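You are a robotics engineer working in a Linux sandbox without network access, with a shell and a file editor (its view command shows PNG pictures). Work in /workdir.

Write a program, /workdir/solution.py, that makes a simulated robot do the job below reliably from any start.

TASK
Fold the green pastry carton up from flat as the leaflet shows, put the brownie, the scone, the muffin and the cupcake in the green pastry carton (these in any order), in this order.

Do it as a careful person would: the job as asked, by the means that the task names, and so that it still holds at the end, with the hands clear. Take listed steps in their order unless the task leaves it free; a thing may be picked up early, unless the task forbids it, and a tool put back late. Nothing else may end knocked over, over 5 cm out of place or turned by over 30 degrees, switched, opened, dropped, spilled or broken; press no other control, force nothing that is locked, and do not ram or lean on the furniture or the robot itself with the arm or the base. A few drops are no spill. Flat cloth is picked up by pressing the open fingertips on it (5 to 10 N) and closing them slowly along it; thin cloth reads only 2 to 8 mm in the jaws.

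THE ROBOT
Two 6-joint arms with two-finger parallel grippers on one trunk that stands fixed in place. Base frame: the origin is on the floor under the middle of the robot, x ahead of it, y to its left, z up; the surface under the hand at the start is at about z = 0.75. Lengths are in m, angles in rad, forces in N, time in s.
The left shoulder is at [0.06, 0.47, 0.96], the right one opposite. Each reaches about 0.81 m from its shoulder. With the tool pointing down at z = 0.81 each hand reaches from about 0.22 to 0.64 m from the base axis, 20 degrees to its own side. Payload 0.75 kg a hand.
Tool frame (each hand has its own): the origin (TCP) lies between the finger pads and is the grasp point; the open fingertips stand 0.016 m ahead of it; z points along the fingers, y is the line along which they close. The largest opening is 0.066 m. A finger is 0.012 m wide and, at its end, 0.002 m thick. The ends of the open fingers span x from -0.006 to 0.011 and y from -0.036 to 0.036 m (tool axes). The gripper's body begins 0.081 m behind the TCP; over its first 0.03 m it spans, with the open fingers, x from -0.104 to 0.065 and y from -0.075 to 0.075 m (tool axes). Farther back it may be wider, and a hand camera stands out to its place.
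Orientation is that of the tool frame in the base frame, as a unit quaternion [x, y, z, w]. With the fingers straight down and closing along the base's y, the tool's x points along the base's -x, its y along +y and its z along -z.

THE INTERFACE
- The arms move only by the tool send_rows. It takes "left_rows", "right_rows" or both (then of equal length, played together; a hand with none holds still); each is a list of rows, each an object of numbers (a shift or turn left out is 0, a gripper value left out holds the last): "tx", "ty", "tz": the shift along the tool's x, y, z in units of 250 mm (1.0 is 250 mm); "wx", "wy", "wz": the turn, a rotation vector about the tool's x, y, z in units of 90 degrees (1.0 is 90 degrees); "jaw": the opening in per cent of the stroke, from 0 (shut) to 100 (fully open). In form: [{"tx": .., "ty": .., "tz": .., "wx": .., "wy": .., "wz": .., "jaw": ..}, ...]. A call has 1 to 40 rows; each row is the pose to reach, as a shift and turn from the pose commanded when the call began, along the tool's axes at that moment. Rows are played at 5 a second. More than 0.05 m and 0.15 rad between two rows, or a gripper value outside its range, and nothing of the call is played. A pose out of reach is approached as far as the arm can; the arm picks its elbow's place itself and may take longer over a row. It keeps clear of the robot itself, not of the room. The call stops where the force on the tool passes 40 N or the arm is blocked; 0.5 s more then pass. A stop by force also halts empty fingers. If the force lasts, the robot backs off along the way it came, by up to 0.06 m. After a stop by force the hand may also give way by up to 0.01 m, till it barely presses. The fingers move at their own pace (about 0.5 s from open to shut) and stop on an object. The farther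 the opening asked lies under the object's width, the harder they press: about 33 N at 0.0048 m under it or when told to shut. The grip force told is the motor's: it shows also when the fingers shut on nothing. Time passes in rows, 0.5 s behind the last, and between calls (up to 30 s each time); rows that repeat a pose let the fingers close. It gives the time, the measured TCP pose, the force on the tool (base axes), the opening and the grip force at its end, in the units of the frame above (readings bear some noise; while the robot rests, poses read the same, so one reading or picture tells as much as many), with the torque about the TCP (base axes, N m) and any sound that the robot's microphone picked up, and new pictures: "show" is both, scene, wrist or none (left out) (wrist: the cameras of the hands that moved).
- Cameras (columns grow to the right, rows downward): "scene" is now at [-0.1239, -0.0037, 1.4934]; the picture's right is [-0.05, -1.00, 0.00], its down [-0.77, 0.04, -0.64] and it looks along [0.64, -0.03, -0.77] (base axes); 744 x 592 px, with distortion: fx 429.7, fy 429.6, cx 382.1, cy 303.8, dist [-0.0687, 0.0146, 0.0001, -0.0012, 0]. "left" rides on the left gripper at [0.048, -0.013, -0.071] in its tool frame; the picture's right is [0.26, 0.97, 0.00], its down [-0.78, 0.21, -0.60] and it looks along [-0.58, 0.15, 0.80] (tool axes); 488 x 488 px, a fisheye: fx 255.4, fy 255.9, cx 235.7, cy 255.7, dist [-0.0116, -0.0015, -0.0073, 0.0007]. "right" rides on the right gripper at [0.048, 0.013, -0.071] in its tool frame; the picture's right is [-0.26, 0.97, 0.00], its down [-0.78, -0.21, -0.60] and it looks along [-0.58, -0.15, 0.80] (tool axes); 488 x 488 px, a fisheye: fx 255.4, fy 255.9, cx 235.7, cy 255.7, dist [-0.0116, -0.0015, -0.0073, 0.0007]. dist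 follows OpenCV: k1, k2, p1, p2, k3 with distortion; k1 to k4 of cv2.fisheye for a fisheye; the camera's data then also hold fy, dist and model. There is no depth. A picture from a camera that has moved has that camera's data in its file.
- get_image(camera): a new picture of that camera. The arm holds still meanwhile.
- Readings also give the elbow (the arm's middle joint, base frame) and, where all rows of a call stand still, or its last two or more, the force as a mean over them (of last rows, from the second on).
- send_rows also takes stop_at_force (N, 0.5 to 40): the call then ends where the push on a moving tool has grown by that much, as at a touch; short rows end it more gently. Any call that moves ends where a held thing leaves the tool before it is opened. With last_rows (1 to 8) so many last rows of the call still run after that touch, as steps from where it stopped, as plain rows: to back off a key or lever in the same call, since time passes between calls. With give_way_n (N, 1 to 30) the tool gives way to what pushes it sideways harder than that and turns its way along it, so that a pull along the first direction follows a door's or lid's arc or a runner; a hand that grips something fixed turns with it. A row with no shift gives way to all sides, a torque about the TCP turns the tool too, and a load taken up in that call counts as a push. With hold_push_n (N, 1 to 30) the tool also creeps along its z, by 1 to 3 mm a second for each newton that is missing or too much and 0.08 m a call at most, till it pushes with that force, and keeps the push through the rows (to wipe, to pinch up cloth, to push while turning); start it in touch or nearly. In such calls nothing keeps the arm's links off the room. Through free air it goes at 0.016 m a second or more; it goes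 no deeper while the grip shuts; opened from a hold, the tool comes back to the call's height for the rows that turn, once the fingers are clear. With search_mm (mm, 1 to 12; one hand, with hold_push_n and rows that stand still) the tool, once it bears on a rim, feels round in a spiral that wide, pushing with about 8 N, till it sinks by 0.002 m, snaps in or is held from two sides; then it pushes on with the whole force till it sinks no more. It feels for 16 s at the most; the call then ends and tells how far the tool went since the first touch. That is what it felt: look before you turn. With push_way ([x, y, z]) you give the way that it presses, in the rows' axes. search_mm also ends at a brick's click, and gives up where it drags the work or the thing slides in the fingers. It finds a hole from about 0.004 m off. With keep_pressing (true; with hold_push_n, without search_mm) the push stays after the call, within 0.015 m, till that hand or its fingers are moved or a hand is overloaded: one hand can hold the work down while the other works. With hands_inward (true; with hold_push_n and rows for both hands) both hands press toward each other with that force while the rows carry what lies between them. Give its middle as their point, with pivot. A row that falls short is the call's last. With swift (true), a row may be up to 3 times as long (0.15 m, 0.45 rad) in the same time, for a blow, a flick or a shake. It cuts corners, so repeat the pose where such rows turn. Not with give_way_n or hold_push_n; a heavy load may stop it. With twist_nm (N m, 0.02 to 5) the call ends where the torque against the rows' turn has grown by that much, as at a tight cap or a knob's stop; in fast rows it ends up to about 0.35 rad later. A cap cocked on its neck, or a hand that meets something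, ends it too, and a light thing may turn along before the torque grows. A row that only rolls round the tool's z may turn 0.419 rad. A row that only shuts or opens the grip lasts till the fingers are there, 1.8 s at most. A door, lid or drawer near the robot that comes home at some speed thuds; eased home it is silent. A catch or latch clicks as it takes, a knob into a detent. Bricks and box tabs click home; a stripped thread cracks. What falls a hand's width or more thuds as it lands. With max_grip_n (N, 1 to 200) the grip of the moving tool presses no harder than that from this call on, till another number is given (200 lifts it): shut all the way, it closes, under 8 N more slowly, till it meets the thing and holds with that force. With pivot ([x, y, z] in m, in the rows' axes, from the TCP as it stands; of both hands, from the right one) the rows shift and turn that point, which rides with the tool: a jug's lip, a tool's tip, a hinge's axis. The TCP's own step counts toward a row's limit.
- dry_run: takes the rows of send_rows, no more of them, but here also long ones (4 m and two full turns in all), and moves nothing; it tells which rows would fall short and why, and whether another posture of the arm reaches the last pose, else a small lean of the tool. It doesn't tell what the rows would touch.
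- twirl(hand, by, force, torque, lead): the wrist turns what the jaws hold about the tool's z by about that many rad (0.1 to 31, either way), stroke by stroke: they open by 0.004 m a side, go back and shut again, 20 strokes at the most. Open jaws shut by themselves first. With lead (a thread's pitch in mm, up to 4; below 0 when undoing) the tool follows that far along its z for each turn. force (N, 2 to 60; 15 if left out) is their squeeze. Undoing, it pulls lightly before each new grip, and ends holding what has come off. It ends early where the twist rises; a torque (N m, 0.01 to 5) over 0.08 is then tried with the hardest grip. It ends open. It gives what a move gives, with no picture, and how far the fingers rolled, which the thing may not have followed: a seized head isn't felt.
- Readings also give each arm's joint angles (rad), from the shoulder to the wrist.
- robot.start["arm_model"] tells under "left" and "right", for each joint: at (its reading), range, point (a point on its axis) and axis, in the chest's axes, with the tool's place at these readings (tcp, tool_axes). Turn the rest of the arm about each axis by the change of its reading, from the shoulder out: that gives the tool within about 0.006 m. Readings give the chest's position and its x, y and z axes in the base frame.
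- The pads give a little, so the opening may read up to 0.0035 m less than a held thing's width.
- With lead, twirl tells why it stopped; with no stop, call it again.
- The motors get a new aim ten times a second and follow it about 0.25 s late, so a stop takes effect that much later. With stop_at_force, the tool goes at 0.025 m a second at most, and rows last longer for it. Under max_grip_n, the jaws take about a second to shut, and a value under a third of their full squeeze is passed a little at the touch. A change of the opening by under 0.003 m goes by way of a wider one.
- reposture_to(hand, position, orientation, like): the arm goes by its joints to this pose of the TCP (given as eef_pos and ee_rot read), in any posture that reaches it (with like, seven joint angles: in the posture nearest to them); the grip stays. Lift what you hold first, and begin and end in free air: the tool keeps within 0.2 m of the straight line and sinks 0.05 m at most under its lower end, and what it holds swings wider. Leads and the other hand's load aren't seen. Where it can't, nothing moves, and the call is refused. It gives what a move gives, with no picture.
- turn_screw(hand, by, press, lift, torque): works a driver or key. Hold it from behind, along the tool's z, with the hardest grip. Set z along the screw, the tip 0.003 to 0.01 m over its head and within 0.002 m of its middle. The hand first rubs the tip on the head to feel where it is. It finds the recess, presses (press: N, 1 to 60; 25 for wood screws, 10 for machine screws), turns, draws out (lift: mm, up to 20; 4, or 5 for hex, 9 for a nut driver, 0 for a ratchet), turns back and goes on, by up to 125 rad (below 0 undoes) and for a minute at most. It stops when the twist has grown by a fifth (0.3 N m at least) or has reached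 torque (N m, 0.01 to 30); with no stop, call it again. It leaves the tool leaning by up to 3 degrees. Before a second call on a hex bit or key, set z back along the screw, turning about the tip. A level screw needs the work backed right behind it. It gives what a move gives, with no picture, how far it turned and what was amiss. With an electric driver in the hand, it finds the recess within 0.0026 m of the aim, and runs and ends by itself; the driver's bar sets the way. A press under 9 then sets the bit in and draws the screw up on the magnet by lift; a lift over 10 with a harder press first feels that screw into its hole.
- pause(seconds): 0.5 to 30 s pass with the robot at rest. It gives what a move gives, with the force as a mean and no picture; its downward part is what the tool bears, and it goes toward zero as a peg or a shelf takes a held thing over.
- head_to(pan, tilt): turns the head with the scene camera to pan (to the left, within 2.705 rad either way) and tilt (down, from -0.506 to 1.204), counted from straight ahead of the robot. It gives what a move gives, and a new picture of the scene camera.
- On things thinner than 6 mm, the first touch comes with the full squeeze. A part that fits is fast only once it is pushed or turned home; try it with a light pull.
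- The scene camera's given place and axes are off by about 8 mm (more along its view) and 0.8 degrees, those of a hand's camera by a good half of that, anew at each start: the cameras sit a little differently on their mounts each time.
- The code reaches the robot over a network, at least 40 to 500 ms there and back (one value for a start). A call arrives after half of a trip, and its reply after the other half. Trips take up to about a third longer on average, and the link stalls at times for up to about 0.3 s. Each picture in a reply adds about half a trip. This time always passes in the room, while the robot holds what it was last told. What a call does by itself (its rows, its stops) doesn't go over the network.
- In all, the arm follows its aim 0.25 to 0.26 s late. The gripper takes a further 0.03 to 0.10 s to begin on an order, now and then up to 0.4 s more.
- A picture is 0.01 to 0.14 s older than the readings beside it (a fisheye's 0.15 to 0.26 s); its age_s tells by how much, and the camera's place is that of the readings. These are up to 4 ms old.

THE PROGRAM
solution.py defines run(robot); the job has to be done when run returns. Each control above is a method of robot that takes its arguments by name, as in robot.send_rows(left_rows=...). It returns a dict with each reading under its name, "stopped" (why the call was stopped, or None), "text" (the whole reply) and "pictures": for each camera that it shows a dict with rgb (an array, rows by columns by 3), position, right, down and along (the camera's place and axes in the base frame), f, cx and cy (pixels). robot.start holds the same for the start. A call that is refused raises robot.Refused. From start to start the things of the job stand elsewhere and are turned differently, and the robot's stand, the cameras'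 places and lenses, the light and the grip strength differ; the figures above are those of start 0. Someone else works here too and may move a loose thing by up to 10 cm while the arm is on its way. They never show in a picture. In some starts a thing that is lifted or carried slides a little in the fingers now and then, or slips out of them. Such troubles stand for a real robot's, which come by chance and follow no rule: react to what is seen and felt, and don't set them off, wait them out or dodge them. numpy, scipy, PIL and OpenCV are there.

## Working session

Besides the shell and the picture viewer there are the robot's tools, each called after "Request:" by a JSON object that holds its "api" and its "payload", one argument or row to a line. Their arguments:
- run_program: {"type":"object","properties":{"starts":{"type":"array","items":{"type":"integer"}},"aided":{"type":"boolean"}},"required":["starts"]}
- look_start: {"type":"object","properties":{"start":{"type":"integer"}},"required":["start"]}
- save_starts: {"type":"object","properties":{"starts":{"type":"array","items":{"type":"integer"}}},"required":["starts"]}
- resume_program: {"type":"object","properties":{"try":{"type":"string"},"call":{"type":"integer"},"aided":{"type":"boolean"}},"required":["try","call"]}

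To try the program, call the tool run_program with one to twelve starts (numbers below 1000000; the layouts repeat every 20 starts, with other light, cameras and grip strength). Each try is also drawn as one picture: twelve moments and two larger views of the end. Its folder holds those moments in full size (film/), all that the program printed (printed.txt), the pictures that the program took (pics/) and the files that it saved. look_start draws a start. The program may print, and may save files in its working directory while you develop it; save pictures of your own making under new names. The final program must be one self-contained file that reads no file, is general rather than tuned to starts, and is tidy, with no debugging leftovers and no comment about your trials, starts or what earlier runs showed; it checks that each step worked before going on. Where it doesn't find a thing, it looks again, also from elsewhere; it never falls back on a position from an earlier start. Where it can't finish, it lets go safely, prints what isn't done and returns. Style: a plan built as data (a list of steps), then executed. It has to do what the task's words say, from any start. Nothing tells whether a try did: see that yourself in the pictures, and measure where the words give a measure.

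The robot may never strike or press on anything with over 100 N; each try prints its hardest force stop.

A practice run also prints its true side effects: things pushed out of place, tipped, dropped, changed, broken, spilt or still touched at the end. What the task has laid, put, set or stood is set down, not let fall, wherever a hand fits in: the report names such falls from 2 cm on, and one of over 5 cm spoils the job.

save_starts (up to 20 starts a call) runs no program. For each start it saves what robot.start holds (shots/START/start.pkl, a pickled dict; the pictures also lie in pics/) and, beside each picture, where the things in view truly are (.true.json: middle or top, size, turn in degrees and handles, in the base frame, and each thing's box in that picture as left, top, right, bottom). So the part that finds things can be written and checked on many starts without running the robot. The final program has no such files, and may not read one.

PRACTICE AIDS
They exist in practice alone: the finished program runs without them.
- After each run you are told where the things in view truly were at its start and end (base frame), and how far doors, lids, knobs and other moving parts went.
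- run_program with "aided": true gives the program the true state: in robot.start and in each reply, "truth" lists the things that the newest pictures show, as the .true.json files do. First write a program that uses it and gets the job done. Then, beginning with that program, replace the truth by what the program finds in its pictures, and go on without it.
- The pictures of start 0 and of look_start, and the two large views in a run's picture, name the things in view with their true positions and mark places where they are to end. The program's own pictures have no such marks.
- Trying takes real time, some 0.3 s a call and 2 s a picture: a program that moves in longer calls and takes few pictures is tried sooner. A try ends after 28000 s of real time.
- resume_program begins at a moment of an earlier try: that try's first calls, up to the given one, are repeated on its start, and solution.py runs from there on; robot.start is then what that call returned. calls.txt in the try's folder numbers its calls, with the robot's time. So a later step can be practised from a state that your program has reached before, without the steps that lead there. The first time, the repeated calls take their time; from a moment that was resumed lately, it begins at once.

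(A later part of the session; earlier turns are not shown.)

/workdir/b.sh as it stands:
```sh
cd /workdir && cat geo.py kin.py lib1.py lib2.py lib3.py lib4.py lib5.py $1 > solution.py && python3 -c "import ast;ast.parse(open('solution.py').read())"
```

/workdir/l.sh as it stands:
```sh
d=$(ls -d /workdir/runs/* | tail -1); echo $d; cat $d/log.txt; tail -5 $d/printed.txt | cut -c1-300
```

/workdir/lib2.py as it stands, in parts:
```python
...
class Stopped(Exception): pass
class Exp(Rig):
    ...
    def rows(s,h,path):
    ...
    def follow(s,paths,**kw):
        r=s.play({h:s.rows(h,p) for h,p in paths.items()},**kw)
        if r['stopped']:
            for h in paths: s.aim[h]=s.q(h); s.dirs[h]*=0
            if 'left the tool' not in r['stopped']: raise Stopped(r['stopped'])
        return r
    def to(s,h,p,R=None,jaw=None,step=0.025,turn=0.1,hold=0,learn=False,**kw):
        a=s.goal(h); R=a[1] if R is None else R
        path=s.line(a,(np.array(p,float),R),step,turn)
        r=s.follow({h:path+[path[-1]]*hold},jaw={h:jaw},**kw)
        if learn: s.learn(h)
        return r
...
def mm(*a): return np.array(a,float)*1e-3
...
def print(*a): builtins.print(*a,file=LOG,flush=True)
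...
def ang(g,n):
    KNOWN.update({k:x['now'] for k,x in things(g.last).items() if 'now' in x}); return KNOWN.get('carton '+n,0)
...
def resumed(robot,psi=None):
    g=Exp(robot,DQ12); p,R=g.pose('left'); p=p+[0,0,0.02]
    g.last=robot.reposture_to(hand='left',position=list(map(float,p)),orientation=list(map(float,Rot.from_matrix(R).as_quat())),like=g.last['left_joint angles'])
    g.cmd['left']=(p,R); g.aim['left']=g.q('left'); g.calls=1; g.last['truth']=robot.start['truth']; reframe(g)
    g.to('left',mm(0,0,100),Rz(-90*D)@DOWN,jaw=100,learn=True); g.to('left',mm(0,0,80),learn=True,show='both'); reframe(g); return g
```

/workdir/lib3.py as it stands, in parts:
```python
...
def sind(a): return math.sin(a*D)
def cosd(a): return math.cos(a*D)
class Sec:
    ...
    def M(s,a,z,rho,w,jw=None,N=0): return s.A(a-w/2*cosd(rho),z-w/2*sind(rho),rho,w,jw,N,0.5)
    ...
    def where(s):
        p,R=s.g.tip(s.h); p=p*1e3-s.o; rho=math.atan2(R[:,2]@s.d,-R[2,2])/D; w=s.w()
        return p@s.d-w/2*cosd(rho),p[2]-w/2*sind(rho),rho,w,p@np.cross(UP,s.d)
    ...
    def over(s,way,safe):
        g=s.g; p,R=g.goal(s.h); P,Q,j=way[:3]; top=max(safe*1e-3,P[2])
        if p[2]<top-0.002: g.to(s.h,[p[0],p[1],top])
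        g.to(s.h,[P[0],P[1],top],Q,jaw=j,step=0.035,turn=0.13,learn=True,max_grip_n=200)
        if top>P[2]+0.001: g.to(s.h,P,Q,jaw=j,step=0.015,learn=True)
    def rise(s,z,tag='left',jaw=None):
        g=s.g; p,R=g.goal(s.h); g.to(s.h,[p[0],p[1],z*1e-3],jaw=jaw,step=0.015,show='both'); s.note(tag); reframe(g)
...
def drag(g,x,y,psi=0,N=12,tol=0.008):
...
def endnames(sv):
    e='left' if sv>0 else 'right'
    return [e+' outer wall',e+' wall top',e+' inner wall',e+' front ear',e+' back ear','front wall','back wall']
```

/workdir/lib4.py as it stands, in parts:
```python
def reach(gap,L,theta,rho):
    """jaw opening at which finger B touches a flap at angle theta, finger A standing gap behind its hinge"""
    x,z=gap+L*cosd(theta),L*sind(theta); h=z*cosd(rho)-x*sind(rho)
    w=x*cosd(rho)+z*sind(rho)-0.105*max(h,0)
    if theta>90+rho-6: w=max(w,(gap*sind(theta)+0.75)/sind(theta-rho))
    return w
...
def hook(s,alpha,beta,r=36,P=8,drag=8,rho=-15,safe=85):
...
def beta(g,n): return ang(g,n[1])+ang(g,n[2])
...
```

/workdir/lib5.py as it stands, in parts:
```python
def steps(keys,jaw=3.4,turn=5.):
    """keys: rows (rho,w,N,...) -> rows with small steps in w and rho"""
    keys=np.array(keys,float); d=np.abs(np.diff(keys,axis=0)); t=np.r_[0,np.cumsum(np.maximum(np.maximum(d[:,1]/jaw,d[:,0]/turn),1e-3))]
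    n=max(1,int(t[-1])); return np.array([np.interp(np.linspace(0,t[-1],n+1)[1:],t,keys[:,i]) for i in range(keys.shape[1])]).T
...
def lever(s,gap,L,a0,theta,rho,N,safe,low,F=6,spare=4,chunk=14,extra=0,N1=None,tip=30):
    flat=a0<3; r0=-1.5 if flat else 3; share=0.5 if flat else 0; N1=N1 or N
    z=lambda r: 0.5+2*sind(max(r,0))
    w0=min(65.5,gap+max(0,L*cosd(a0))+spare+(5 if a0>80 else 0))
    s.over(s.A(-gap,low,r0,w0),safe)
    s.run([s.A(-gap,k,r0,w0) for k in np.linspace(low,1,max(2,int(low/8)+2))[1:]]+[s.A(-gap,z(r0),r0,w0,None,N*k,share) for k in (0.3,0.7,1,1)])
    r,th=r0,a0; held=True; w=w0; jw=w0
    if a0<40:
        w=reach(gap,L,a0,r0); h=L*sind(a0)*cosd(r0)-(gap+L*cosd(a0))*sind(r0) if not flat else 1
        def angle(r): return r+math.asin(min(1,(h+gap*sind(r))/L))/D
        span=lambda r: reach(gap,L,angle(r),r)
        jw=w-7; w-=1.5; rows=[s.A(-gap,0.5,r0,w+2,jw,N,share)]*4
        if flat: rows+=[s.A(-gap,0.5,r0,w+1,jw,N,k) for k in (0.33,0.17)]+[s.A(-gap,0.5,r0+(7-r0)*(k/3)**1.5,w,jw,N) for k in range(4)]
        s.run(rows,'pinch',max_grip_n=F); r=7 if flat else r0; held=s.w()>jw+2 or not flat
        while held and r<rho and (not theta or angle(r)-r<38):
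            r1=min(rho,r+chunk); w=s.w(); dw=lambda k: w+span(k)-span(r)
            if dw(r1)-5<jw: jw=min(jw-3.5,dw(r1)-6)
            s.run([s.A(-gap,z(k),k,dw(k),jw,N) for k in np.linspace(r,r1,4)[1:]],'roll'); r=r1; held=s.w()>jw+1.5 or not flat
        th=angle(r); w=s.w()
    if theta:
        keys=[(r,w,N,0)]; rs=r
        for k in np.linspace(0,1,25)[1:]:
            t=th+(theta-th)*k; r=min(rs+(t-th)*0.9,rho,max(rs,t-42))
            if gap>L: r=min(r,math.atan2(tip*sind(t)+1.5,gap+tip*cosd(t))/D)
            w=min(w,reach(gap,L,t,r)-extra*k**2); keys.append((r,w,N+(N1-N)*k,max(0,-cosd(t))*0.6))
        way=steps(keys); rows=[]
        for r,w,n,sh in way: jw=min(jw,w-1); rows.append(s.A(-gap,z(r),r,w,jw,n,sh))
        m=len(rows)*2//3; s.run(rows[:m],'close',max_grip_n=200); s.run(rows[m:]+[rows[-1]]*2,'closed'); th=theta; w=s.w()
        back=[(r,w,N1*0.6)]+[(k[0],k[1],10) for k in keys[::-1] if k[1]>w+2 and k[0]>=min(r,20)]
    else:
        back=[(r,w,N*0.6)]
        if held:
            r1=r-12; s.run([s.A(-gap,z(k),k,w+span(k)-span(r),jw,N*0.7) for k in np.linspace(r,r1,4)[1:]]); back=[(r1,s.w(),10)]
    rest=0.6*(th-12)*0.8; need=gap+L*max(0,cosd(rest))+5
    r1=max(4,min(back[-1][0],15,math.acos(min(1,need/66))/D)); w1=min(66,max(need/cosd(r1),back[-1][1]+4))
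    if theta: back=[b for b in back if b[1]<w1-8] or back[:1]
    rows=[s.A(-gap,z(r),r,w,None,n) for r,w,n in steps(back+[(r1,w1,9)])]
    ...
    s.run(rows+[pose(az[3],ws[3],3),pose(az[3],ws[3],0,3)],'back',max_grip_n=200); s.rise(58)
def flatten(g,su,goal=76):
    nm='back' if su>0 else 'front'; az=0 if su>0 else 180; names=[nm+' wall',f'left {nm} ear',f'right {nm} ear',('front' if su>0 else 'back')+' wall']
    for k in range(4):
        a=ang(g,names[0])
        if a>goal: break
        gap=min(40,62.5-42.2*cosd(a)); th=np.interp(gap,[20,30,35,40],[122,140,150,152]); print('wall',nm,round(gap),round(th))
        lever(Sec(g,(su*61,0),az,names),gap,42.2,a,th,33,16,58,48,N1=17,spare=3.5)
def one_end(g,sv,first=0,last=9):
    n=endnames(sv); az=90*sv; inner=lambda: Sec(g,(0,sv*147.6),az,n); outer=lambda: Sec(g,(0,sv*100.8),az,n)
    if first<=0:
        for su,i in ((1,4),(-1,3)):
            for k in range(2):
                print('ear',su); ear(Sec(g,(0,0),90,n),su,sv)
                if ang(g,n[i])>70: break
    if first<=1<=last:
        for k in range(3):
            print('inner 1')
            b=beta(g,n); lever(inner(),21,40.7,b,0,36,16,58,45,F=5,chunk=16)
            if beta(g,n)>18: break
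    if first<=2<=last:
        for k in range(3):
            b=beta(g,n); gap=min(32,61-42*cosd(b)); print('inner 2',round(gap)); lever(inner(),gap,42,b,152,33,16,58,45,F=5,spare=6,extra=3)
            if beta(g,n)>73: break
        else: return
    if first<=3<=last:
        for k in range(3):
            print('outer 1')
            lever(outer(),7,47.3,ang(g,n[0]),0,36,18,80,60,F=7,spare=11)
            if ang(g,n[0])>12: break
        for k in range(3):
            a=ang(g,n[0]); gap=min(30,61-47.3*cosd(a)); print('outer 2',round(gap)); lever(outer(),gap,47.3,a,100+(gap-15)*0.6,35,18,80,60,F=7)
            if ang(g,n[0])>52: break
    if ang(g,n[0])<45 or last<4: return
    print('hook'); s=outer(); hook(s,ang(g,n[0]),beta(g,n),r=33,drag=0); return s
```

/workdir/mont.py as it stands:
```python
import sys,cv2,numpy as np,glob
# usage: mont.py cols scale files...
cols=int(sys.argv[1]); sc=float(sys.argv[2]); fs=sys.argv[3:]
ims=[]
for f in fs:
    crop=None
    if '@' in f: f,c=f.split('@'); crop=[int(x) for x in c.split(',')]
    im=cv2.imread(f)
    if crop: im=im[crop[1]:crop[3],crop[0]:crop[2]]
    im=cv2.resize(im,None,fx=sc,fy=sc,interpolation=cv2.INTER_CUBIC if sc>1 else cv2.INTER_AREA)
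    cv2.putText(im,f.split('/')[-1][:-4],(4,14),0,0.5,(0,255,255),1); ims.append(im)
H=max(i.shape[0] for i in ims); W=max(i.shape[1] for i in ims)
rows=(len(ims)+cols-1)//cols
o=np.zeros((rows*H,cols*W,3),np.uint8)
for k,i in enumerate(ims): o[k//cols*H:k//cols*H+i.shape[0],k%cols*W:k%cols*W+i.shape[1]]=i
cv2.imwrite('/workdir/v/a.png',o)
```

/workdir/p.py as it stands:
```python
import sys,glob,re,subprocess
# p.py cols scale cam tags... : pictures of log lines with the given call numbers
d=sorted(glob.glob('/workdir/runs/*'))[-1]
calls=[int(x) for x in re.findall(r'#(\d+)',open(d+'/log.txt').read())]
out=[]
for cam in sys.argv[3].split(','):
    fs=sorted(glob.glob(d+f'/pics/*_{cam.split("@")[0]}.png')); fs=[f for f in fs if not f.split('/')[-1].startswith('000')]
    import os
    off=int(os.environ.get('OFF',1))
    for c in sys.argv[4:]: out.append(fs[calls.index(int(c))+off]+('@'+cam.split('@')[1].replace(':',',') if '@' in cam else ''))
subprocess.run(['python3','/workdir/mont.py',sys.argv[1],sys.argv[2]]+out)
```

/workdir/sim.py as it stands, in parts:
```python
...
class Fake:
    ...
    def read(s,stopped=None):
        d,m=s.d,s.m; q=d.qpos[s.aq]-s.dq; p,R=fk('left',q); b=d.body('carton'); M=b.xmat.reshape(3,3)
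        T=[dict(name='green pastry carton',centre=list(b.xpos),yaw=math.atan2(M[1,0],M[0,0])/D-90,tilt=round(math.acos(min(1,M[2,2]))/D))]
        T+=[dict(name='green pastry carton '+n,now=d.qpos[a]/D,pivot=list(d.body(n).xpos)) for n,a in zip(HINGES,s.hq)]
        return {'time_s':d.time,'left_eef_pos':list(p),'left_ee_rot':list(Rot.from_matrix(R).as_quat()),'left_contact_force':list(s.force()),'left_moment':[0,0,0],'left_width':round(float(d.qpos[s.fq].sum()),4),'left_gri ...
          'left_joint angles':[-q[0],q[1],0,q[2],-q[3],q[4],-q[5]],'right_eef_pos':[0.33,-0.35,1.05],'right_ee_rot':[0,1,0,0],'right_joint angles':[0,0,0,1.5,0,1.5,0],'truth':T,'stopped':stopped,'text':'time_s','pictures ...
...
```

Request:
{"api": "resume_program", "payload": {
  "try": "runs/025_start12",
  "call": 108,
  "aided": true
}}

```text
start 12: the program crashed; ended at 466 s after 90 calls; force stops 2, the hardest at 40 N; side effects: pastry carton left side is still touched; pastry carton left inner is still touched; picture: runs/031_start12/film.png
truly, at the start (base frame, m): green pastry carton middle [0.384, 0.145, 0.751], turned -85.0 degrees; brownie middle [0.436, -0.225, 0.767], turned -79.0 degrees; green pastry carton inside top [0.388, 0.146, 0.752], turned -85.0 degrees; scone middle [0.347, -0.241, 0.77], turned -69.0 degrees; muffin middle [0.331, -0.153, 0.776], turned -64.0 degrees; cupcake middle [0.419, -0.136, 0.78], turned -74.0 degrees; green pastry carton front wall middle [0.303, 0.138, 0.751], turned to 0.0 degrees (shut 90.0, open 0.0); steel platter middle [0.383, -0.189, 0.755], turned -79.0 degrees; green pastry carton right front ear middle [0.316, 0.014, 0.751], turned to 0.0 degrees (shut 90.0, open 0.0); green pastry carton right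 outer wall middle [0.396, 0.024, 0.751], turned to 0.0 degrees (shut 90.0, open 0.0); green pastry carton right wall top middle [0.398, 0.001, 0.751], turned to 0.0 degrees (shut 90.0, open 0.0); green pastry carton back wall middle [0.466, 0.153, 0.751], turned to -0.0 degrees (shut 90.0, open 0.0); green pastry carton right inner wall middle [0.4, -0.022, 0.751], turned to 0.0 degrees (shut 90.0, open 0.0); green pastry carton right back ear middle [0.476, 0.029, 0.751], turned to 0.0 degrees (shut 90.0, open 0.0); green pastry carton left front ear middle [0.292, 0.262, 0.751], turned to 0.0 degrees (shut 90.0, open 0.0); green pastry carton left outer wall middle [0.373, 0.267, 0.751], turned to 0.0 degrees (shut 90.0, open 0.0)
truly, at the end (base frame, m): green pastry carton middle [0.381, 0.122, 0.751], turned -78.0 degrees; brownie middle [0.436, -0.225, 0.767], turned -79.0 degrees; green pastry carton inside top [0.385, 0.123, 0.752], turned -78.0 degrees; scone middle [0.347, -0.241, 0.77], turned -69.0 degrees; muffin middle [0.331, -0.153, 0.776], turned -64.0 degrees; cupcake middle [0.419, -0.136, 0.78], turned -74.0 degrees; green pastry carton left inner wall middle [0.365, 0.197, 0.792], turned to 93.9 degrees (shut 90.0, open 0.0); green pastry carton left wall top middle [0.361, 0.217, 0.795], turned to 7.5 degrees (shut 90.0, open 0.0); green pastry carton left outer wall middle [0.36, 0.219, 0.772], turned to 93.5 degrees (shut 90.0, open 0.0); green pastry carton left front ear middle [0.323, 0.2, 0.774], turned to 110.5 degrees (shut 90.0, open 0.0); green pastry carton left back ear middle [0.406, 0.21, 0.772], turned to 130.0 degrees (shut 90.0, open 0.0); green pastry carton front wall middle [0.318, 0.108, 0.772], turned to 80.6 degrees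 (shut 90.0, open 0.0); green pastry carton back wall middle [0.443, 0.135, 0.772], turned to 84.8 degrees (shut 90.0, open 0.0); green pastry carton right outer wall middle [0.407, 0.003, 0.751], turned to 0.1 degrees (shut 90.0, open 0.0); green pastry carton right front ear middle [0.345, -0.014, 0.77], turned to -0.5 degrees (shut 90.0, open 0.0); green pastry carton right back ear middle [0.47, 0.013, 0.77], turned to -0.8 degrees (shut 90.0, open 0.0)
truly, parts that move: green pastry carton front wall turns from 90 (shut) to 0 (open) degrees: 0 at the start, 0 to 83.7 on the way, 80.6 at the end; green pastry carton right front ear turns from 90 (shut) to 0 (open) degrees: 0 at the start, -0.5 to 0 on the way, -0.5 at the end; green pastry carton right outer wall turns from 90 (shut) to 0 (open) degrees: 0 at the start, 0 to 0.4 on the way, 0.1 at the end; green pastry carton right wall top turns from 90 (shut) to 0 (open) degrees: 0 at the start, 0 to 0.8 on the way, 0.5 at the end; green pastry carton back wall turns from 90 (shut) to 0 (open) degrees: -0 at the start, -0 to 144.1 on the way, 84.8 at the end; green pastry carton right inner wall turns from 90 (shut) to 0 (open) degrees: 0 at the start, 0 to 0 on the way, 0 at the end; green pastry carton right back ear turns from 90 (shut) to 0 (open) degrees: 0 at the start, -12.5 to 0 on the way, -0.8 at the end; green pastry carton left front ear turns from 90 (shut) to 0 (open) degrees: 0 at the start, 0 to 147.8 on the way, 110.5 at the end
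Traceback (most recent call last):
  File "solution.py", line 541, in run
    g=resumed(robot); flatten(g,1); s=one_end(g,1)
                                      ~~~~~~~^^^^^
  File "solution.py", line 539, in one_end
    print('hook'); s=outer(); hook(s,ang(g,n[0]),beta(g,n),r=33,drag=0); return s
                              ~~~~^^^^^^^^^^^^^^^^^^^^^^^^^^^^^^^^^^^^^
  File "solution.py", line 408, in hook
    s.run(rows[:6],'sq1'); s.run(rows[6:]+[s.M(-2.3-sh,12,0,6,0,2)]*3,'sq2')
                           ~~~~~^^^^^^^^^^^^^^^^^^^^^^^^^^^^^^^^^^^^^^^^^^^^
  File "solution.py", line 229, in run
    r=s.g.follow({s.h:rows},show=show if tag else 'none',**kw)
  File "solution.py", line 156, in follow
    if 'left the tool' not in r['stopped']: raise Stopped(r['stopped'])
                                            ^^^^^^^^^^^^^^^^^^^^^^^^^^^
<run_path>.Stopped: stopped in row 3 (left hand): the force on the tool passed its limit at 40 N (the readings are from after the stop); the commanded pose is now the measured one
```

```bash
sh /workdir/l.sh
```

```text
/workdir/runs/031_start12
wall back 40 152
  close  #7 [108/4/-1/79] A -38,3 t1 r31 w40.6 g0 F9,-2,18 c0,0,1 y-0
  closed #8 [144/-14/-12/79] A -38,2 t1 r31 w22.9 g3 F7,-1,22 c0,1,1 y-0
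  open   #9 [84/-2/-1/79] A -40,3 t-0 r15 w63.5 g0 F1,-2,-4 c-3,1,1 y-0
  left   #10 [84/-2/-1/79] A -41,46 t1 r15 w63.5 g0 F-1,0,-5 c-3,1,1 y-0
ear 1
  land   #13 [0/-0/1/3/-2/79/84] A 55,2 t-67 r8 w62.6 g0 F2,-3,17 c0,0,1 y-0
  e1     #14 [0/-0/1/3/87/79/77] A 65,1 t-43 r10 w44.3 g0 F-4,7,18 c0,0,1 y-0
  e2     #15 [0/-0/1/3/132/79/71] A 65,1 t-46 r10 w18.6 g0 F-1,3,22 c0,0,1 y-0
  back   #16 [0/-0/1/3/71/79/71] A 64,2 t-49 r10 w55.5 g0 F9,-8,-4 c3,-3,1 y-0
  left   #17 [0/-0/1/3/71/79/71] A 64,53 t-47 r10 w55.5 g0 F-2,1,-6 c3,-3,1 y-0
ear -1
  land   #20 [0/-0/1/3/71/79/71] A 55,2 t67 r8 w62.0 g0 F-1,1,17 c-1,0,1 y-0
  e1     #21 [0/-0/1/92/71/72/71] A 60,1 t44 r9 w44.3 g0 F-0,0,16 c-2,2,1 y-1
  e2     #22 [1/-0/1/148/71/68/71] A 60,1 t45 r9 w19.5 g7 F-1,8,18 c6,9,1 y6
  back   #23 [0/-0/1/81/71/67/71] A 62,3 t48 r10 w55.5 g0 F4,-6,-6 c5,6,1 y6
  left   #24 [0/-0/1/81/71/67/71] A 62,53 t47 r10 w55.5 g0 F-2,0,-6 c5,6,1 y6
inner 1
  pinch  #28 [-0/7/6/85/71/69/71] A -17,1 t-1 r7 w56.4 g5 F-2,5,19 c0,0,1 y-0
  open   #29 [-0/1/0/81/71/69/71] A -19,2 t0 r4 w66.0 g0 F4,-2,-6 c-3,-3,1 y-0
  left   #30 [-0/1/0/81/71/69/71] A -19,54 t-1 r4 w66.0 g0 F-2,2,-6 c-3,-3,1 y-0
inner 1
  pinch  #34 [-0/7/6/90/71/69/71] A -20,1 t0 r7 w60.1 g5 F-3,4,15 c0,1,1 y0
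  roll   #35 [-0/16/20/107/71/71/71] A -20,1 t1 r22 w58.0 g4 F-3,8,21 c0,1,1 y0
  roll   #36 [-0/8/47/123/71/78/71] A -20,2 t0 r34 w53.9 g3 F-3,11,26 c0,1,1 y0
  open   #38 [-0/2/22/90/71/77/71] A -20,3 t1 r14 w65.7 g0 F5,-4,-6 c-0,-1,1 y0
  left   #39 [-0/2/22/81/71/77/71] A -20,50 t0 r14 w65.7 g0 F-2,-0,-6 c-0,-1,1 y0
inner 2 22
  pinch  #43 [-0/2/22/82/71/77/71] A -21,1 t-0 r3 w57.7 g6 F-3,3,18 c0,0,1 y0
  roll   #44 [-0/6/39/98/71/77/71] A -21,1 t0 r16 w54.2 g5 F-4,8,21 c0,0,1 y0
  roll   #45 [-0/10/69/114/71/80/71] A -21,1 t2 r29 w42.5 g0 F-1,6,23 c0,0,1 y0
  roll   #46 [-0/12/83/115/71/81/71] A -21,1 t1 r30 w32.9 g0 F-1,9,22 c0,0,1 y0
  close  #47 [-0/?/128/114/72/83/71] A -19,1 t3 r31 w13.6 g0 F-5,13,28 c-2,1,1 y0
  closed #48 [-0/?/137/115/76/84/71] A -19,2 t3 r32 w10.9 g8 F-4,13,31 c-2,1,1 y0
  open   #49 [-0/4/76/93/71/79/71] A -21,2 t1 r15 w45.6 g0 F4,-4,-6 c-2,-2,1 y-1
  left   #50 [-0/4/76/81/71/79/71] A -20,50 t0 r15 w45.6 g0 F-2,1,-7 c-2,-2,1 y-1
outer 1
  pinch  #55 [9/5/86/81/71/79/71] A -6,0 t0 r7 w52.4 g6 F-2,5,20 c0,0,1 y-0
  roll   #56 [24/7/90/81/71/79/71] A -6,2 t-0 r20 w51.5 g6 F-2,8,22 c0,0,1 y-0
  roll   #57 [39/9/94/81/71/79/71] A -6,1 t0 r33 w50.5 g6 F3,6,28 c1,-0,1 y1
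  roll   #58 [39/9/95/81/71/79/71] A -6,2 t0 r34 w50.2 g6 F-4,14,30 c1,-0,1 y1
  open   #60 [16/4/76/81/71/79/71] A -6,2 t0 r15 w60.1 g0 F6,-6,-5 c1,-1,1 y1
  left   #61 [16/4/76/81/71/79/71] A -5,69 t0 r15 w60.1 g0 F-1,0,-6 c1,-1,1 y1
outer 2 16
  pinch  #65 [16/4/76/81/71/79/71] A -14,1 t0 r3 w60.1 g6 F-0,1,18 c0,0,1 y0
  roll   #66 [35/4/76/81/71/79/71] A -14,1 t0 r16 w57.3 g6 F-1,3,22 c0,0,1 y0
  roll   #67 [52/4/76/81/74/79/71] A -15,2 t-0 r29 w54.6 g6 F-4,12,29 c0,0,1 y0
  roll   #68 [57/3/76/81/76/79/71] A -15,1 t1 r33 w53.3 g6 F-4,14,27 c0,0,1 y0
STOP stopped in row 4 (left hand): the force on the tool passed its limit at 40 N (the readings
  stopped #71 [22/4/76/81/71/79/71] A -20,56 t0 r33 w66.0 g0 F-1,2,-5 c2,-20,1 y1
outer 2 17
  pinch  #76 [23/4/76/81/71/79/71] A -18,1 t-0 r3 w61.1 g6 F-3,3,18 c0,1,1 y-1
  roll   #77 [43/4/76/81/71/79/71] A -18,1 t0 r16 w57.7 g6 F-3,7,19 c0,1,1 y0
  roll   #78 [70/?/76/84/82/77/71] A -19,2 t0 r29 w49.3 g0 F-2,11,22 c0,1,1 y0
  roll   #79 [88/?/75/89/90/77/71] A -18,2 t-0 r32 w39.1 g0 F-3,9,22 c0,1,1 y0
  close  #80 [100/6/72/124/120/75/72] A -18,2 t0 r33 w30.1 g0 F-2,10,24 c0,1,1 y0
  closed #81 [103/6/72/131/128/74/72] A -18,2 t0 r33 w27.9 g0 F-5,13,26 c0,0,1 y0
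  open   #82 [56/4/72/81/76/72/71] A -18,2 t1 r15 w59.5 g0 F4,-4,-6 c-0,-1,1 y0
  left   #83 [56/?/72/81/76/72/71] A -16,71 t-0 r15 w59.5 g0 F-1,0,-5 c-0,-1,1 y0
hook
  down   #87 [71/5/95/92/96/72/71] A -20,50 t2 r-16 w60.1 g2 F-6,2,9 c1,-2,1 y-1
  lever  #88 [94/10/90/128/132/84/84] A -29,38 t2 r-15 w37.8 g2 F-5,4,19 c1,8,1 y0
  sq1    #89 [94/6/96/126/131/84/84] A -33,39 t-2 r-14 w34.7 g21 F-14,14,34 c5,3,1 y0
STOP stopped in row 3 (left hand): the force on the tool passed its limit at 40 N (the readings
    r=s.g.follow({s.h:rows},show=show if tag else 'none',**kw)
  File "solution.py", line 156, in follow
    if 'left the tool' not in r['stopped']: raise Stopped(r['stopped'])
                                            ^^^^^^^^^^^^^^^^^^^^^^^^^^^
<run_path>.Stopped: stopped in row 3 (left hand): the force on the tool passed its limit at 40 N (the readings are from after the stop); the commanded pose is now the measured one
```

```bash
cd /workdir
tail -12 runs/031_start12/calls.txt | cut -c1-150; python3 p.py 3 0.9 left,scene@220:200:560:440 83 87 88
```

```text
187 438.8 s send_rows
188 441.0 s send_rows
189 443.6 s send_rows
190 447.4 s send_rows
191 449.9 s send_rows
192 451.5 s send_rows
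193 453.5 s send_rows
194 454.9 s send_rows
195 457.3 s send_rows
196 460.3 s send_rows
197 462.9 s send_rows
198 464.9 s send_rows
```

View /workdir/v/a.png

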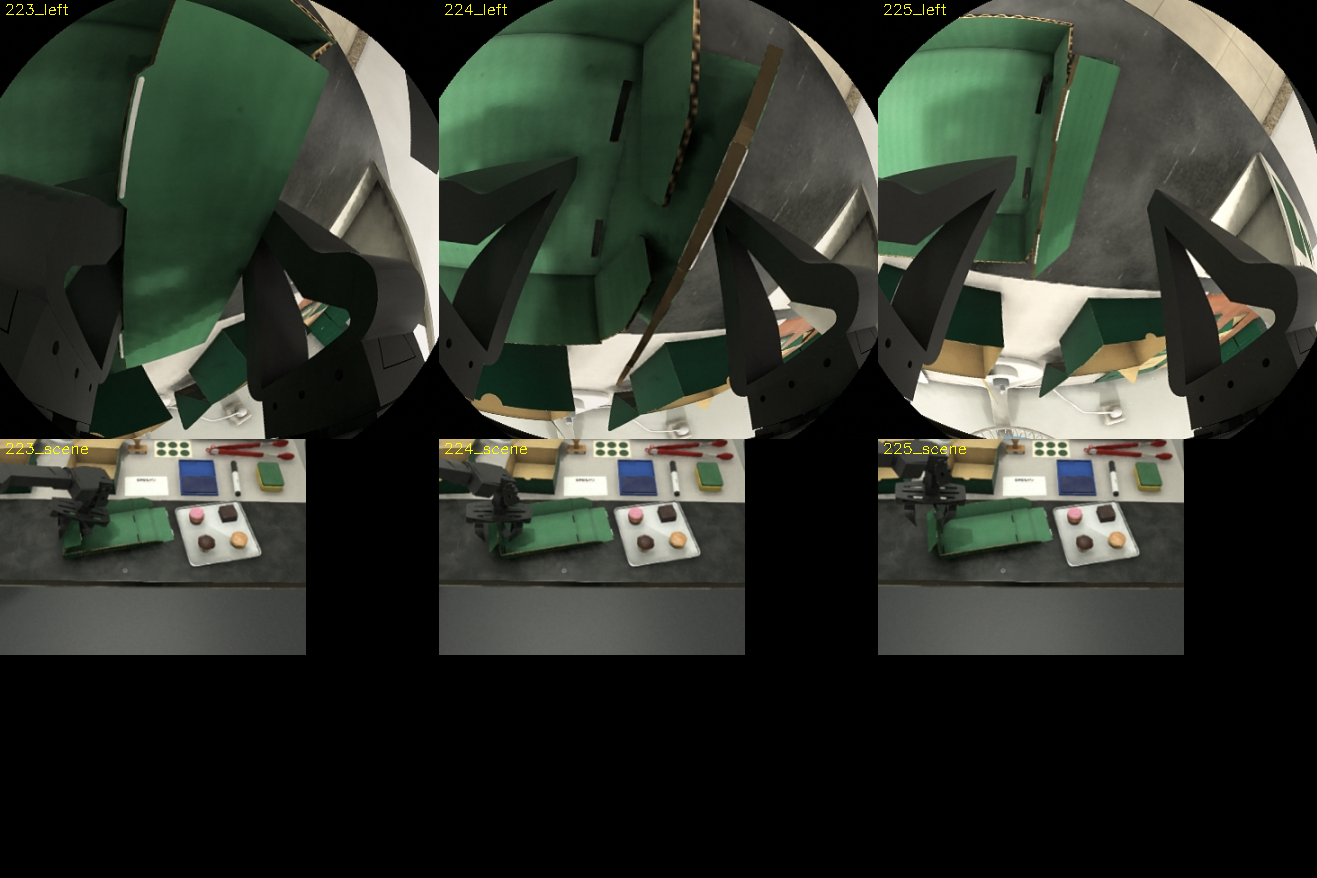

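```bash
cd /workdir && cat >> lib5.py <<'E'
def upright(g,su,names,theta=89):
    nm='back' if su>0 else 'front'; s=Sec(g,(su*61,0),0 if su>0 else 180,names); a=ang(g,nm+' wall'); gap=22; N=10
    w0=gap+42.2*cosd(min(a,80))+8; s.over(s.A(-gap,48,6,w0),90)
    s.run([s.A(-gap,k,6,w0) for k in (36,24,12,4,1)]+[s.A(-gap,0.7,6,w0,None,N*k) for k in (0.5,1,1)])
    w1=reach(gap,42.2,theta,6)+0.75; rows=[s.A(-gap,0.7,6,w,None,N) for r,w in steps([(6,w0),(6,w1)])]
    s.run(rows+rows[-1:],'up'); s.run(rows[::-1][1:]+[s.A(-gap,0.7,6,w0,None,3),s.A(-gap,4,6,w0)]); s.rise(90)
def hook2(s,alpha,beta,r=33,rho=-15):
    K=lambda a: 46.8*np.array([cosd(a+1),sind(a+1)])+[0,0.75]
    def tip(a,phi): return K(a)+r*np.array([-cosd(phi),-sind(phi)])+0.75*np.array([-sind(phi),cosd(phi)])
    def opening(A,a,rho,spare):
        d=np.array([cosd(rho),sind(rho)]); n=np.array([-d[1],d[0]]); k=K(a)+[1.5,0]-A; w=k@d-0.105*max(0,k@n)
        if a>84+rho: w=max(w,(A[1]*cosd(a)-A[0]*sind(a)+0.75)/sind(a-rho))
        return min(66,w+spare)
    phi0=alpha+beta-180; A0=tip(alpha,phi0); rows=[]
    s.over(s.A(A0[0]+2,A0[1]+8,rho,62),90)
    for k in np.linspace(0,1,7):
        A=tip(alpha+2*k,phi0*(1-k)-4*k); rows.append(s.A(*A,rho,62,None,1.0*k))
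    s.run(rows,'down')
    for a,phi,sp in ((65,2,8),(72,9,8),(78,17,6),(82,26,4),(85,36,3),(87,46,2)):
        A=tip(max(a,alpha),phi); s.run([s.A(*A,rho,opening(A,a,rho,sp),None,3)]*2,'lev'); print('      aim',A.round())
    if max(ang(s.g,s.names[3]),ang(s.g,s.names[4]))>112: return False
    for a,phi,rr,sp,N in ((88,57,rho*0.8,0,3),(89,70,rho*0.5,-2,3),(90,82,rho*0.2,-2,2),(90,90,0,-3,2)):
        A=tip(a,phi); w=opening(A,a,rr,0); s.run([s.A(*A,rr,w+max(sp,0),max(0,w+sp),N)]*2,'sq')
    s.run([s.M(-2.3,12,0,6,0,2)]*3,'sq2'); return True
E
cat > e7.py <<'E'
def run(robot):
    g=resumed(robot); n=endnames(1); upright(g,1,n); upright(g,-1,n); s=Sec(g,(0,100.8),90,n)
    ok=hook2(s,ang(g,n[0]),beta(g,n)); a,z,rho,w,t=s.where()
    if ok:
        s.run([s.M(a+w/2,z-k,0,w,0,N) for k,N in ((1,5),(2,10),(2,12),(2,12))],'press')
        s.run([s.M(a+w/2,z,0,w,0),s.M(a+w/2,z,0,16),s.M(a+w/2,z,0,16)],'let')
    s.rise(85)
    print('calls',g.calls)
E
python3 - <<'E'
s=open('/workdir/lib2.py').read()
s=s.replace("g.to('left',mm(0,0,80),learn=True,show='both')","g.to('left',mm(0,0,92),learn=True,show='both')"); open('/workdir/lib2.py','w').write(s)
E
sh b.sh e7.py
```

```text
(no output)
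```

Request:
{"api": "resume_program", "payload": {
  "try": "runs/031_start12",
  "call": 191,
  "aided": true
}}

```text
start 12: the program ran to its end; ended at 506 s after 25 calls; force stops 1, the hardest at 40 N; side effects: none; picture: runs/032_start12/film.png
truly, at the start (base frame, m): green pastry carton middle [0.384, 0.145, 0.751], turned -85.0 degrees; brownie middle [0.436, -0.225, 0.767], turned -79.0 degrees; green pastry carton inside top [0.388, 0.146, 0.752], turned -85.0 degrees; scone middle [0.347, -0.241, 0.77], turned -69.0 degrees; muffin middle [0.331, -0.153, 0.776], turned -64.0 degrees; cupcake middle [0.419, -0.136, 0.78], turned -74.0 degrees; green pastry carton front wall middle [0.303, 0.138, 0.751], turned to 0.0 degrees (shut 90.0, open 0.0); steel platter middle [0.383, -0.189, 0.755], turned -79.0 degrees; green pastry carton right front ear middle [0.316, 0.014, 0.751], turned to 0.0 degrees (shut 90.0, open 0.0); green pastry carton right outer wall middle [0.396, 0.024, 0.751], turned to 0.0 degrees (shut 90.0, open 0.0); green pastry carton right wall top middle [0.398, 0.001, 0.751], turned to 0.0 degrees (shut 90.0, open 0.0); green pastry carton back wall middle [0.466, 0.153, 0.751], turned to -0.0 degrees (shut 90.0, open 0.0); green pastry carton right inner wall middle [0.4, -0.022, 0.751], turned to 0.0 degrees (shut 90.0, open 0.0); green pastry carton right back ear middle [0.476, 0.029, 0.751], turned to 0.0 degrees (shut 90.0, open 0.0); green pastry carton left front ear middle [0.292, 0.262, 0.751], turned to 0.0 degrees (shut 90.0, open 0.0); green pastry carton left outer wall middle [0.373, 0.267, 0.751], turned to 0.0 degrees (shut 90.0, open 0.0)
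truly, at the end (base frame, m): green pastry carton middle [0.373, 0.107, 0.751], turned -79.0 degrees; brownie middle [0.436, -0.225, 0.767], turned -79.0 degrees; green pastry carton inside top [0.376, 0.107, 0.752], turned -79.0 degrees; scone middle [0.347, -0.241, 0.77], turned -69.0 degrees; muffin middle [0.331, -0.153, 0.776], turned -64.0 degrees; cupcake middle [0.419, -0.136, 0.78], turned -74.0 degrees; green pastry carton left inner wall middle [0.351, 0.217, 0.804], turned to 76.6 degrees (shut 90.0, open 0.0); green pastry carton left wall top middle [0.349, 0.23, 0.788], turned to 3.1 degrees (shut 90.0, open 0.0); green pastry carton left outer wall middle [0.351, 0.217, 0.768], turned to 55.7 degrees (shut 90.0, open 0.0); green pastry carton left front ear middle [0.315, 0.2, 0.775], turned to 81.2 degrees (shut 90.0, open 0.0); green pastry carton left back ear middle [0.39, 0.213, 0.773], turned to 83.6 degrees (shut 90.0, open 0.0); green pastry carton front wall middle [0.309, 0.094, 0.772], turned to 79.5 degrees (shut 90.0, open 0.0); green pastry carton back wall middle [0.435, 0.119, 0.772], turned to 83.5 degrees (shut 90.0, open 0.0); open cake box middle [0.578, 0.155, 0.784], turned -94.0 degrees; green pastry carton right outer wall middle [0.396, -0.013, 0.751], turned to 1.0 degrees (shut 90.0, open 0.0); green pastry carton right front ear middle [0.332, -0.028, 0.77], turned to -0.4 degrees (shut 90.0, open 0.0)
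truly, parts that move: green pastry carton front wall turns from 90 (shut) to 0 (open) degrees: 0 at the start, 0 to 92.1 on the way, 79.5 at the end; green pastry carton right front ear turns from 90 (shut) to 0 (open) degrees: 0 at the start, -0.5 to 0 on the way, -0.4 at the end; green pastry carton right outer wall turns from 90 (shut) to 0 (open) degrees: 0 at the start, 0 to 1 on the way, 1 at the end; green pastry carton right wall top turns from 90 (shut) to 0 (open) degrees: 0 at the start, 0 to 0.8 on the way, 0.3 at the end; green pastry carton back wall turns from 90 (shut) to 0 (open) degrees: -0 at the start, -0 to 144.1 on the way, 83.5 at the end; green pastry carton right inner wall turns from 90 (shut) to 0 (open) degrees: 0 at the start, 0 to 0 on the way, 0 at the end; green pastry carton right back ear turns from 90 (shut) to 0 (open) degrees: 0 at the start, -12.5 to 0 on the way, -0.8 at the end; green pastry carton left front ear turns from 90 (shut) to 0 (open) degrees: 0 at the start, 0 to 147.8 on the way, 81.2 at the end
```

```bash
sh /workdir/l.sh
```

```text
/workdir/runs/032_start12
  up     #7 [53/?/72/81/85/72/86] A -19,1 t1 r6 w23.6 g0 F8,-3,10 c1,-0,1 y0
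  left   #9 [53/?/72/81/83/72/83] A -23,82 t3 r6 w44.0 g0 F-1,1,-6 c-2,0,1 y0
  up     #13 [53/?/72/87/83/89/83] A -19,1 t-0 r6 w23.9 g1 F-6,6,15 c-1,-1,1 y-1
  left   #15 [53/?/72/81/82/80/83] A -19,82 t-1 r6 w42.5 g0 F-1,2,-5 c0,0,1 y-1
  down   #18 [62/6/105/91/84/80/82] A -10,46 t0 r-15 w62.3 g1 F-7,3,9 c1,-1,1 y-0
  lev    #19 [68/6/108/99/92/84/83] A -15,43 t0 r-15 w40.6 g1 F-5,6,6 c1,-1,1 y-0
      aim [-14.  43.]
  lev    #20 [75/6/108/107/100/86/85] A -20,41 t0 r-15 w40.6 g1 F-5,4,6 c1,-1,1 y-0
      aim [-19.  41.]
  lev    #21 [82/7/110/116/88/91/85] A -24,37 t1 r-15 w36.9 g1 F-5,4,5 c1,-1,1 y-0
      aim [-23.  38.]
  lev    #22 [84/7/110/?/89/92/85] A -26,37 t0 r-15 w34.1 g0 F-7,7,13 c1,-0,1 y-0
      aim [-24.  33.]
  lev    #23 [86/7/110/?/89/92/85] A -29,35 t-1 r-15 w34.1 g1 F-6,5,15 c1,-0,1 y-0
      aim [-24.  29.]
  lev    #24 [88/-4/120/?/89/92/85] A -29,34 t-1 r-16 w30.7 g20 F-4,3,21 c1,-0,1 y-0
      aim [-22.  24.]
STOP stopped in row 5 (left hand): the held thing left the tool; the commanded pose is now the 
  left   #25 [56/3/77/81/84/80/84] A -23,86 t0 r-15 w26.4 g0 F-1,2,4 c-2,-12,1 y-0
calls 25
```

```bash
cd /workdir
python3 - <<'E'
s=open('/workdir/lib2.py').read()
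s=s.replace("""            if 'left the tool' not in r['stopped']: raise Stopped(r['stopped'])
""","""            if 'left the tool' not in r['stopped']: raise Stopped(r['stopped'])
            k=int(r['stopped'].split('row ')[1].split()[0]); return s.follow({h:p[min(k,len(p))-1:] for h,p in paths.items()},**kw)
""")
open('/workdir/lib2.py','w').write(s)
s=open('/workdir/lib5.py').read()
s=s.replace("""    z=lambda r: 0.5+2*sind(max(r,0))
    w0=min(65.5""","""    z=lambda r: 0.5+2*sind(max(r,0))
    ease=lambda N: max(8,N-max(0,np.linalg.norm(s.g.last['left_contact_force'])-23)*0.7)
    w0=min(65.5""")
s=s.replace("""            r1=min(rho,r+chunk); w=s.w(); dw=lambda k: w+span(k)-span(r)
""","""            r1=min(rho,r+chunk); w=s.w(); dw=lambda k: w+span(k)-span(r); N=ease(N)
""")
s=s.replace("""        way=steps(keys); rows=[]
        for r,w,n,sh in way: jw=min(jw,w-1); rows.append(s.A(-gap,z(r),r,w,jw,n,sh))
        m=len(rows)*2//3; s.run(rows[:m],'close',max_grip_n=200); s.run(rows[m:]+[rows[-1]]*2,'closed'); th=theta; w=s.w()
""","""        way=steps(keys); parts=np.array_split(way,max(2,len(way)//4))
        for i,part in enumerate(parts):
            rows=[]; N=ease(N)
            for r,w,n,sh in part: jw=min(jw,w-1); rows.append(s.A(-gap,z(r),r,w,jw,N,sh))
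            s.run(rows+rows[-1:]*(i==len(parts)-1),'close',max_grip_n=200,show='both' if i==len(parts)-1 else 'none')
        th=theta; w=s.w(); N1=N
""")
s=s.replace("def flatten(g,su,goal=76):","def flatten(g,su,goal=87):")
s=s.replace("gap=min(40,62.5-42.2*cosd(a)); th=np.interp(gap,[20,30,35,40],[122,140,150,152])","gap=min(45,62.5-42.2*cosd(a)); th=np.interp(gap,[20,30,35,40,43],[122,140,150,155,170])")
s=s.replace("th,33,16,58,48,N1=17,spare=3.5)","th,33,17,58,48,spare=3.5)")
s=s.replace("def hook2(s,alpha,beta,r=33,rho=-15):","def hook2(s,alpha,beta,r=33,rho=-15,drag=10):")
s=s.replace("A=tip(alpha+2*k,phi0*(1-k)-4*k); rows.append(s.A(*A,rho,62,None,1.0*k))","A=tip(alpha+2*k,phi0*(1-k)-4*k); rows.append(s.A(*A,rho,62,None,1.0*k))")
s=s.replace("A=tip(max(a,alpha),phi); s.run([s.A(*A,rho,opening(A,a,rho,sp),None,3)]*2,'lev'); print('      aim',A.round())","A=tip(max(a,alpha),phi); sh=drag*min(1,(a-58)/22); s.run([s.A(A[0]-sh,A[1],rho,opening(A,a,rho,sp),None,3)]*2,'lev',show='both' if a in (72,82,87) else 'none'); print('      aim',(A-[sh,0]).round())")
s=s.replace("s.run([s.A(*A,rr,w+max(sp,0),max(0,w+sp),N)]*2,'sq')","s.run([s.A(A[0]-drag,A[1],rr,w+max(sp,0),max(0,w+sp),N)]*2,'sq')")
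s=s.replace("s.run([s.M(-2.3,12,0,6,0,2)]*3,'sq2'); return True","s.run([s.M(-2.3-drag,12,0,6,0,2)]*3,'sq2'); return True")
s=s.replace("    print('hook'); s=outer(); hook(s,ang(g,n[0]),beta(g,n),r=33,drag=0); return s","""    upright(g,1,n); upright(g,-1,n); print('hook'); s=outer(); ok=hook2(s,ang(g,n[0]),beta(g,n)); a,z,rho,w,t=s.where()
    if ok:
        s.run([s.M(a+w/2,z-k,0,w,0,N) for k,N in ((1,5),(2,10),(2,12),(2,12))],'press')
        s.run([s.M(a+w/2,z,0,w,0),s.M(a+w/2,z,0,16),s.M(a+w/2,z,0,16)],'let')
    s.rise(85)""")
s=s.replace("lever(outer(),gap,47.3,a,100+(gap-15)*0.6,35,18,80,60,F=7)","lever(outer(),gap,47.3,a,103+(gap-15)*0.6,33,16,80,60,F=7)").replace("0,36,18,80,60,F=7,spare=11)","0,36,16,80,60,F=7,spare=11)")
open('/workdir/lib5.py','w').write(s)
E
cat > e7.py <<'E'
def run(robot):
    g=resumed(robot); flatten(g,-1); flatten(g,1); one_end(g,1)
    print('calls',g.calls)
E
sh b.sh e7.py
```

```text
(no output)
```

Request:
{"api": "resume_program", "payload": {
  "try": "runs/025_start12",
  "call": 108,
  "aided": true
}}

```text
start 12: the program ran to its end; ended at 426 s after 72 calls; force stops 0; side effects: none; picture: runs/033_start12/film.png
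truly, at the start (base frame, m): green pastry carton middle [0.384, 0.145, 0.751], turned -85.0 degrees; brownie middle [0.436, -0.225, 0.767], turned -79.0 degrees; green pastry carton inside top [0.388, 0.146, 0.752], turned -85.0 degrees; scone middle [0.347, -0.241, 0.77], turned -69.0 degrees; muffin middle [0.331, -0.153, 0.776], turned -64.0 degrees; cupcake middle [0.419, -0.136, 0.78], turned -74.0 degrees; green pastry carton front wall middle [0.303, 0.138, 0.751], turned to 0.0 degrees (shut 90.0, open 0.0); steel platter middle [0.383, -0.189, 0.755], turned -79.0 degrees; green pastry carton right front ear middle [0.316, 0.014, 0.751], turned to 0.0 degrees (shut 90.0, open 0.0); green pastry carton right outer wall middle [0.396, 0.024, 0.751], turned to 0.0 degrees (shut 90.0, open 0.0); green pastry carton right wall top middle [0.398, 0.001, 0.751], turned to 0.0 degrees (shut 90.0, open 0.0); green pastry carton back wall middle [0.466, 0.153, 0.751], turned to -0.0 degrees (shut 90.0, open 0.0); green pastry carton right inner wall middle [0.4, -0.022, 0.751], turned to 0.0 degrees (shut 90.0, open 0.0); green pastry carton right back ear middle [0.476, 0.029, 0.751], turned to 0.0 degrees (shut 90.0, open 0.0); green pastry carton left front ear middle [0.292, 0.262, 0.751], turned to 0.0 degrees (shut 90.0, open 0.0); green pastry carton left outer wall middle [0.373, 0.267, 0.751], turned to 0.0 degrees (shut 90.0, open 0.0)
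truly, at the end (base frame, m): green pastry carton middle [0.363, 0.078, 0.751], turned -81.0 degrees; brownie middle [0.435, -0.245, 0.767], turned -81.0 degrees; green pastry carton inside top [0.367, 0.078, 0.752], turned -81.0 degrees; scone middle [0.347, -0.259, 0.77], turned -72.0 degrees; muffin middle [0.333, -0.17, 0.776], turned -67.0 degrees; cupcake middle [0.421, -0.156, 0.78], turned -76.0 degrees; green pastry carton left inner wall middle [0.34, 0.23, 0.771], turned to 70.4 degrees (shut 90.0, open 0.0); green pastry carton left wall top middle [0.342, 0.221, 0.751], turned to 1.4 degrees (shut 90.0, open 0.0); green pastry carton left back ear middle [0.391, 0.193, 0.777], turned to 65.1 degrees (shut 90.0, open 0.0); green pastry carton left outer wall middle [0.345, 0.198, 0.751], turned to -0.0 degrees (shut 90.0, open 0.0); green pastry carton left front ear middle [0.314, 0.174, 0.77], turned to 80.5 degrees (shut 90.0, open 0.0); green pastry carton back wall middle [0.43, 0.088, 0.771], turned to 72.3 degrees (shut 90.0, open 0.0); green pastry carton front wall middle [0.303, 0.069, 0.772], turned to 90.9 degrees (shut 90.0, open 0.0); open cake box middle [0.578, 0.155, 0.784], turned -94.0 degrees; green pastry carton right outer wall middle [0.382, -0.043, 0.751], turned to 0.5 degrees (shut 90.0, open 0.0); green pastry carton right back ear middle [0.453, -0.035, 0.768], turned to -10.5 degrees (shut 90.0, open 0.0)
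truly, parts that move: green pastry carton front wall turns from 90 (shut) to 0 (open) degrees: 0 at the start, 0 to 160 on the way, 90.9 at the end; green pastry carton right front ear turns from 90 (shut) to 0 (open) degrees: 0 at the start, -47.5 to 0 on the way, -21.3 at the end; green pastry carton right outer wall turns from 90 (shut) to 0 (open) degrees: 0 at the start, 0 to 1 on the way, 0.5 at the end; green pastry carton right wall top turns from 90 (shut) to 0 (open) degrees: 0 at the start, 0 to 0.8 on the way, 0.4 at the end; green pastry carton back wall turns from 90 (shut) to 0 (open) degrees: -0 at the start, -0 to 153.7 on the way, 72.3 at the end; green pastry carton right inner wall turns from 90 (shut) to 0 (open) degrees: 0 at the start, 0 to 0 on the way, 0 at the end; green pastry carton right back ear turns from 90 (shut) to 0 (open) degrees: 0 at the start, -25.8 to 0 on the way, -10.5 at the end; green pastry carton left front ear turns from 90 (shut) to 0 (open) degrees: 0 at the start, -47.8 to 146.5 on the way, 80.5 at the end
```

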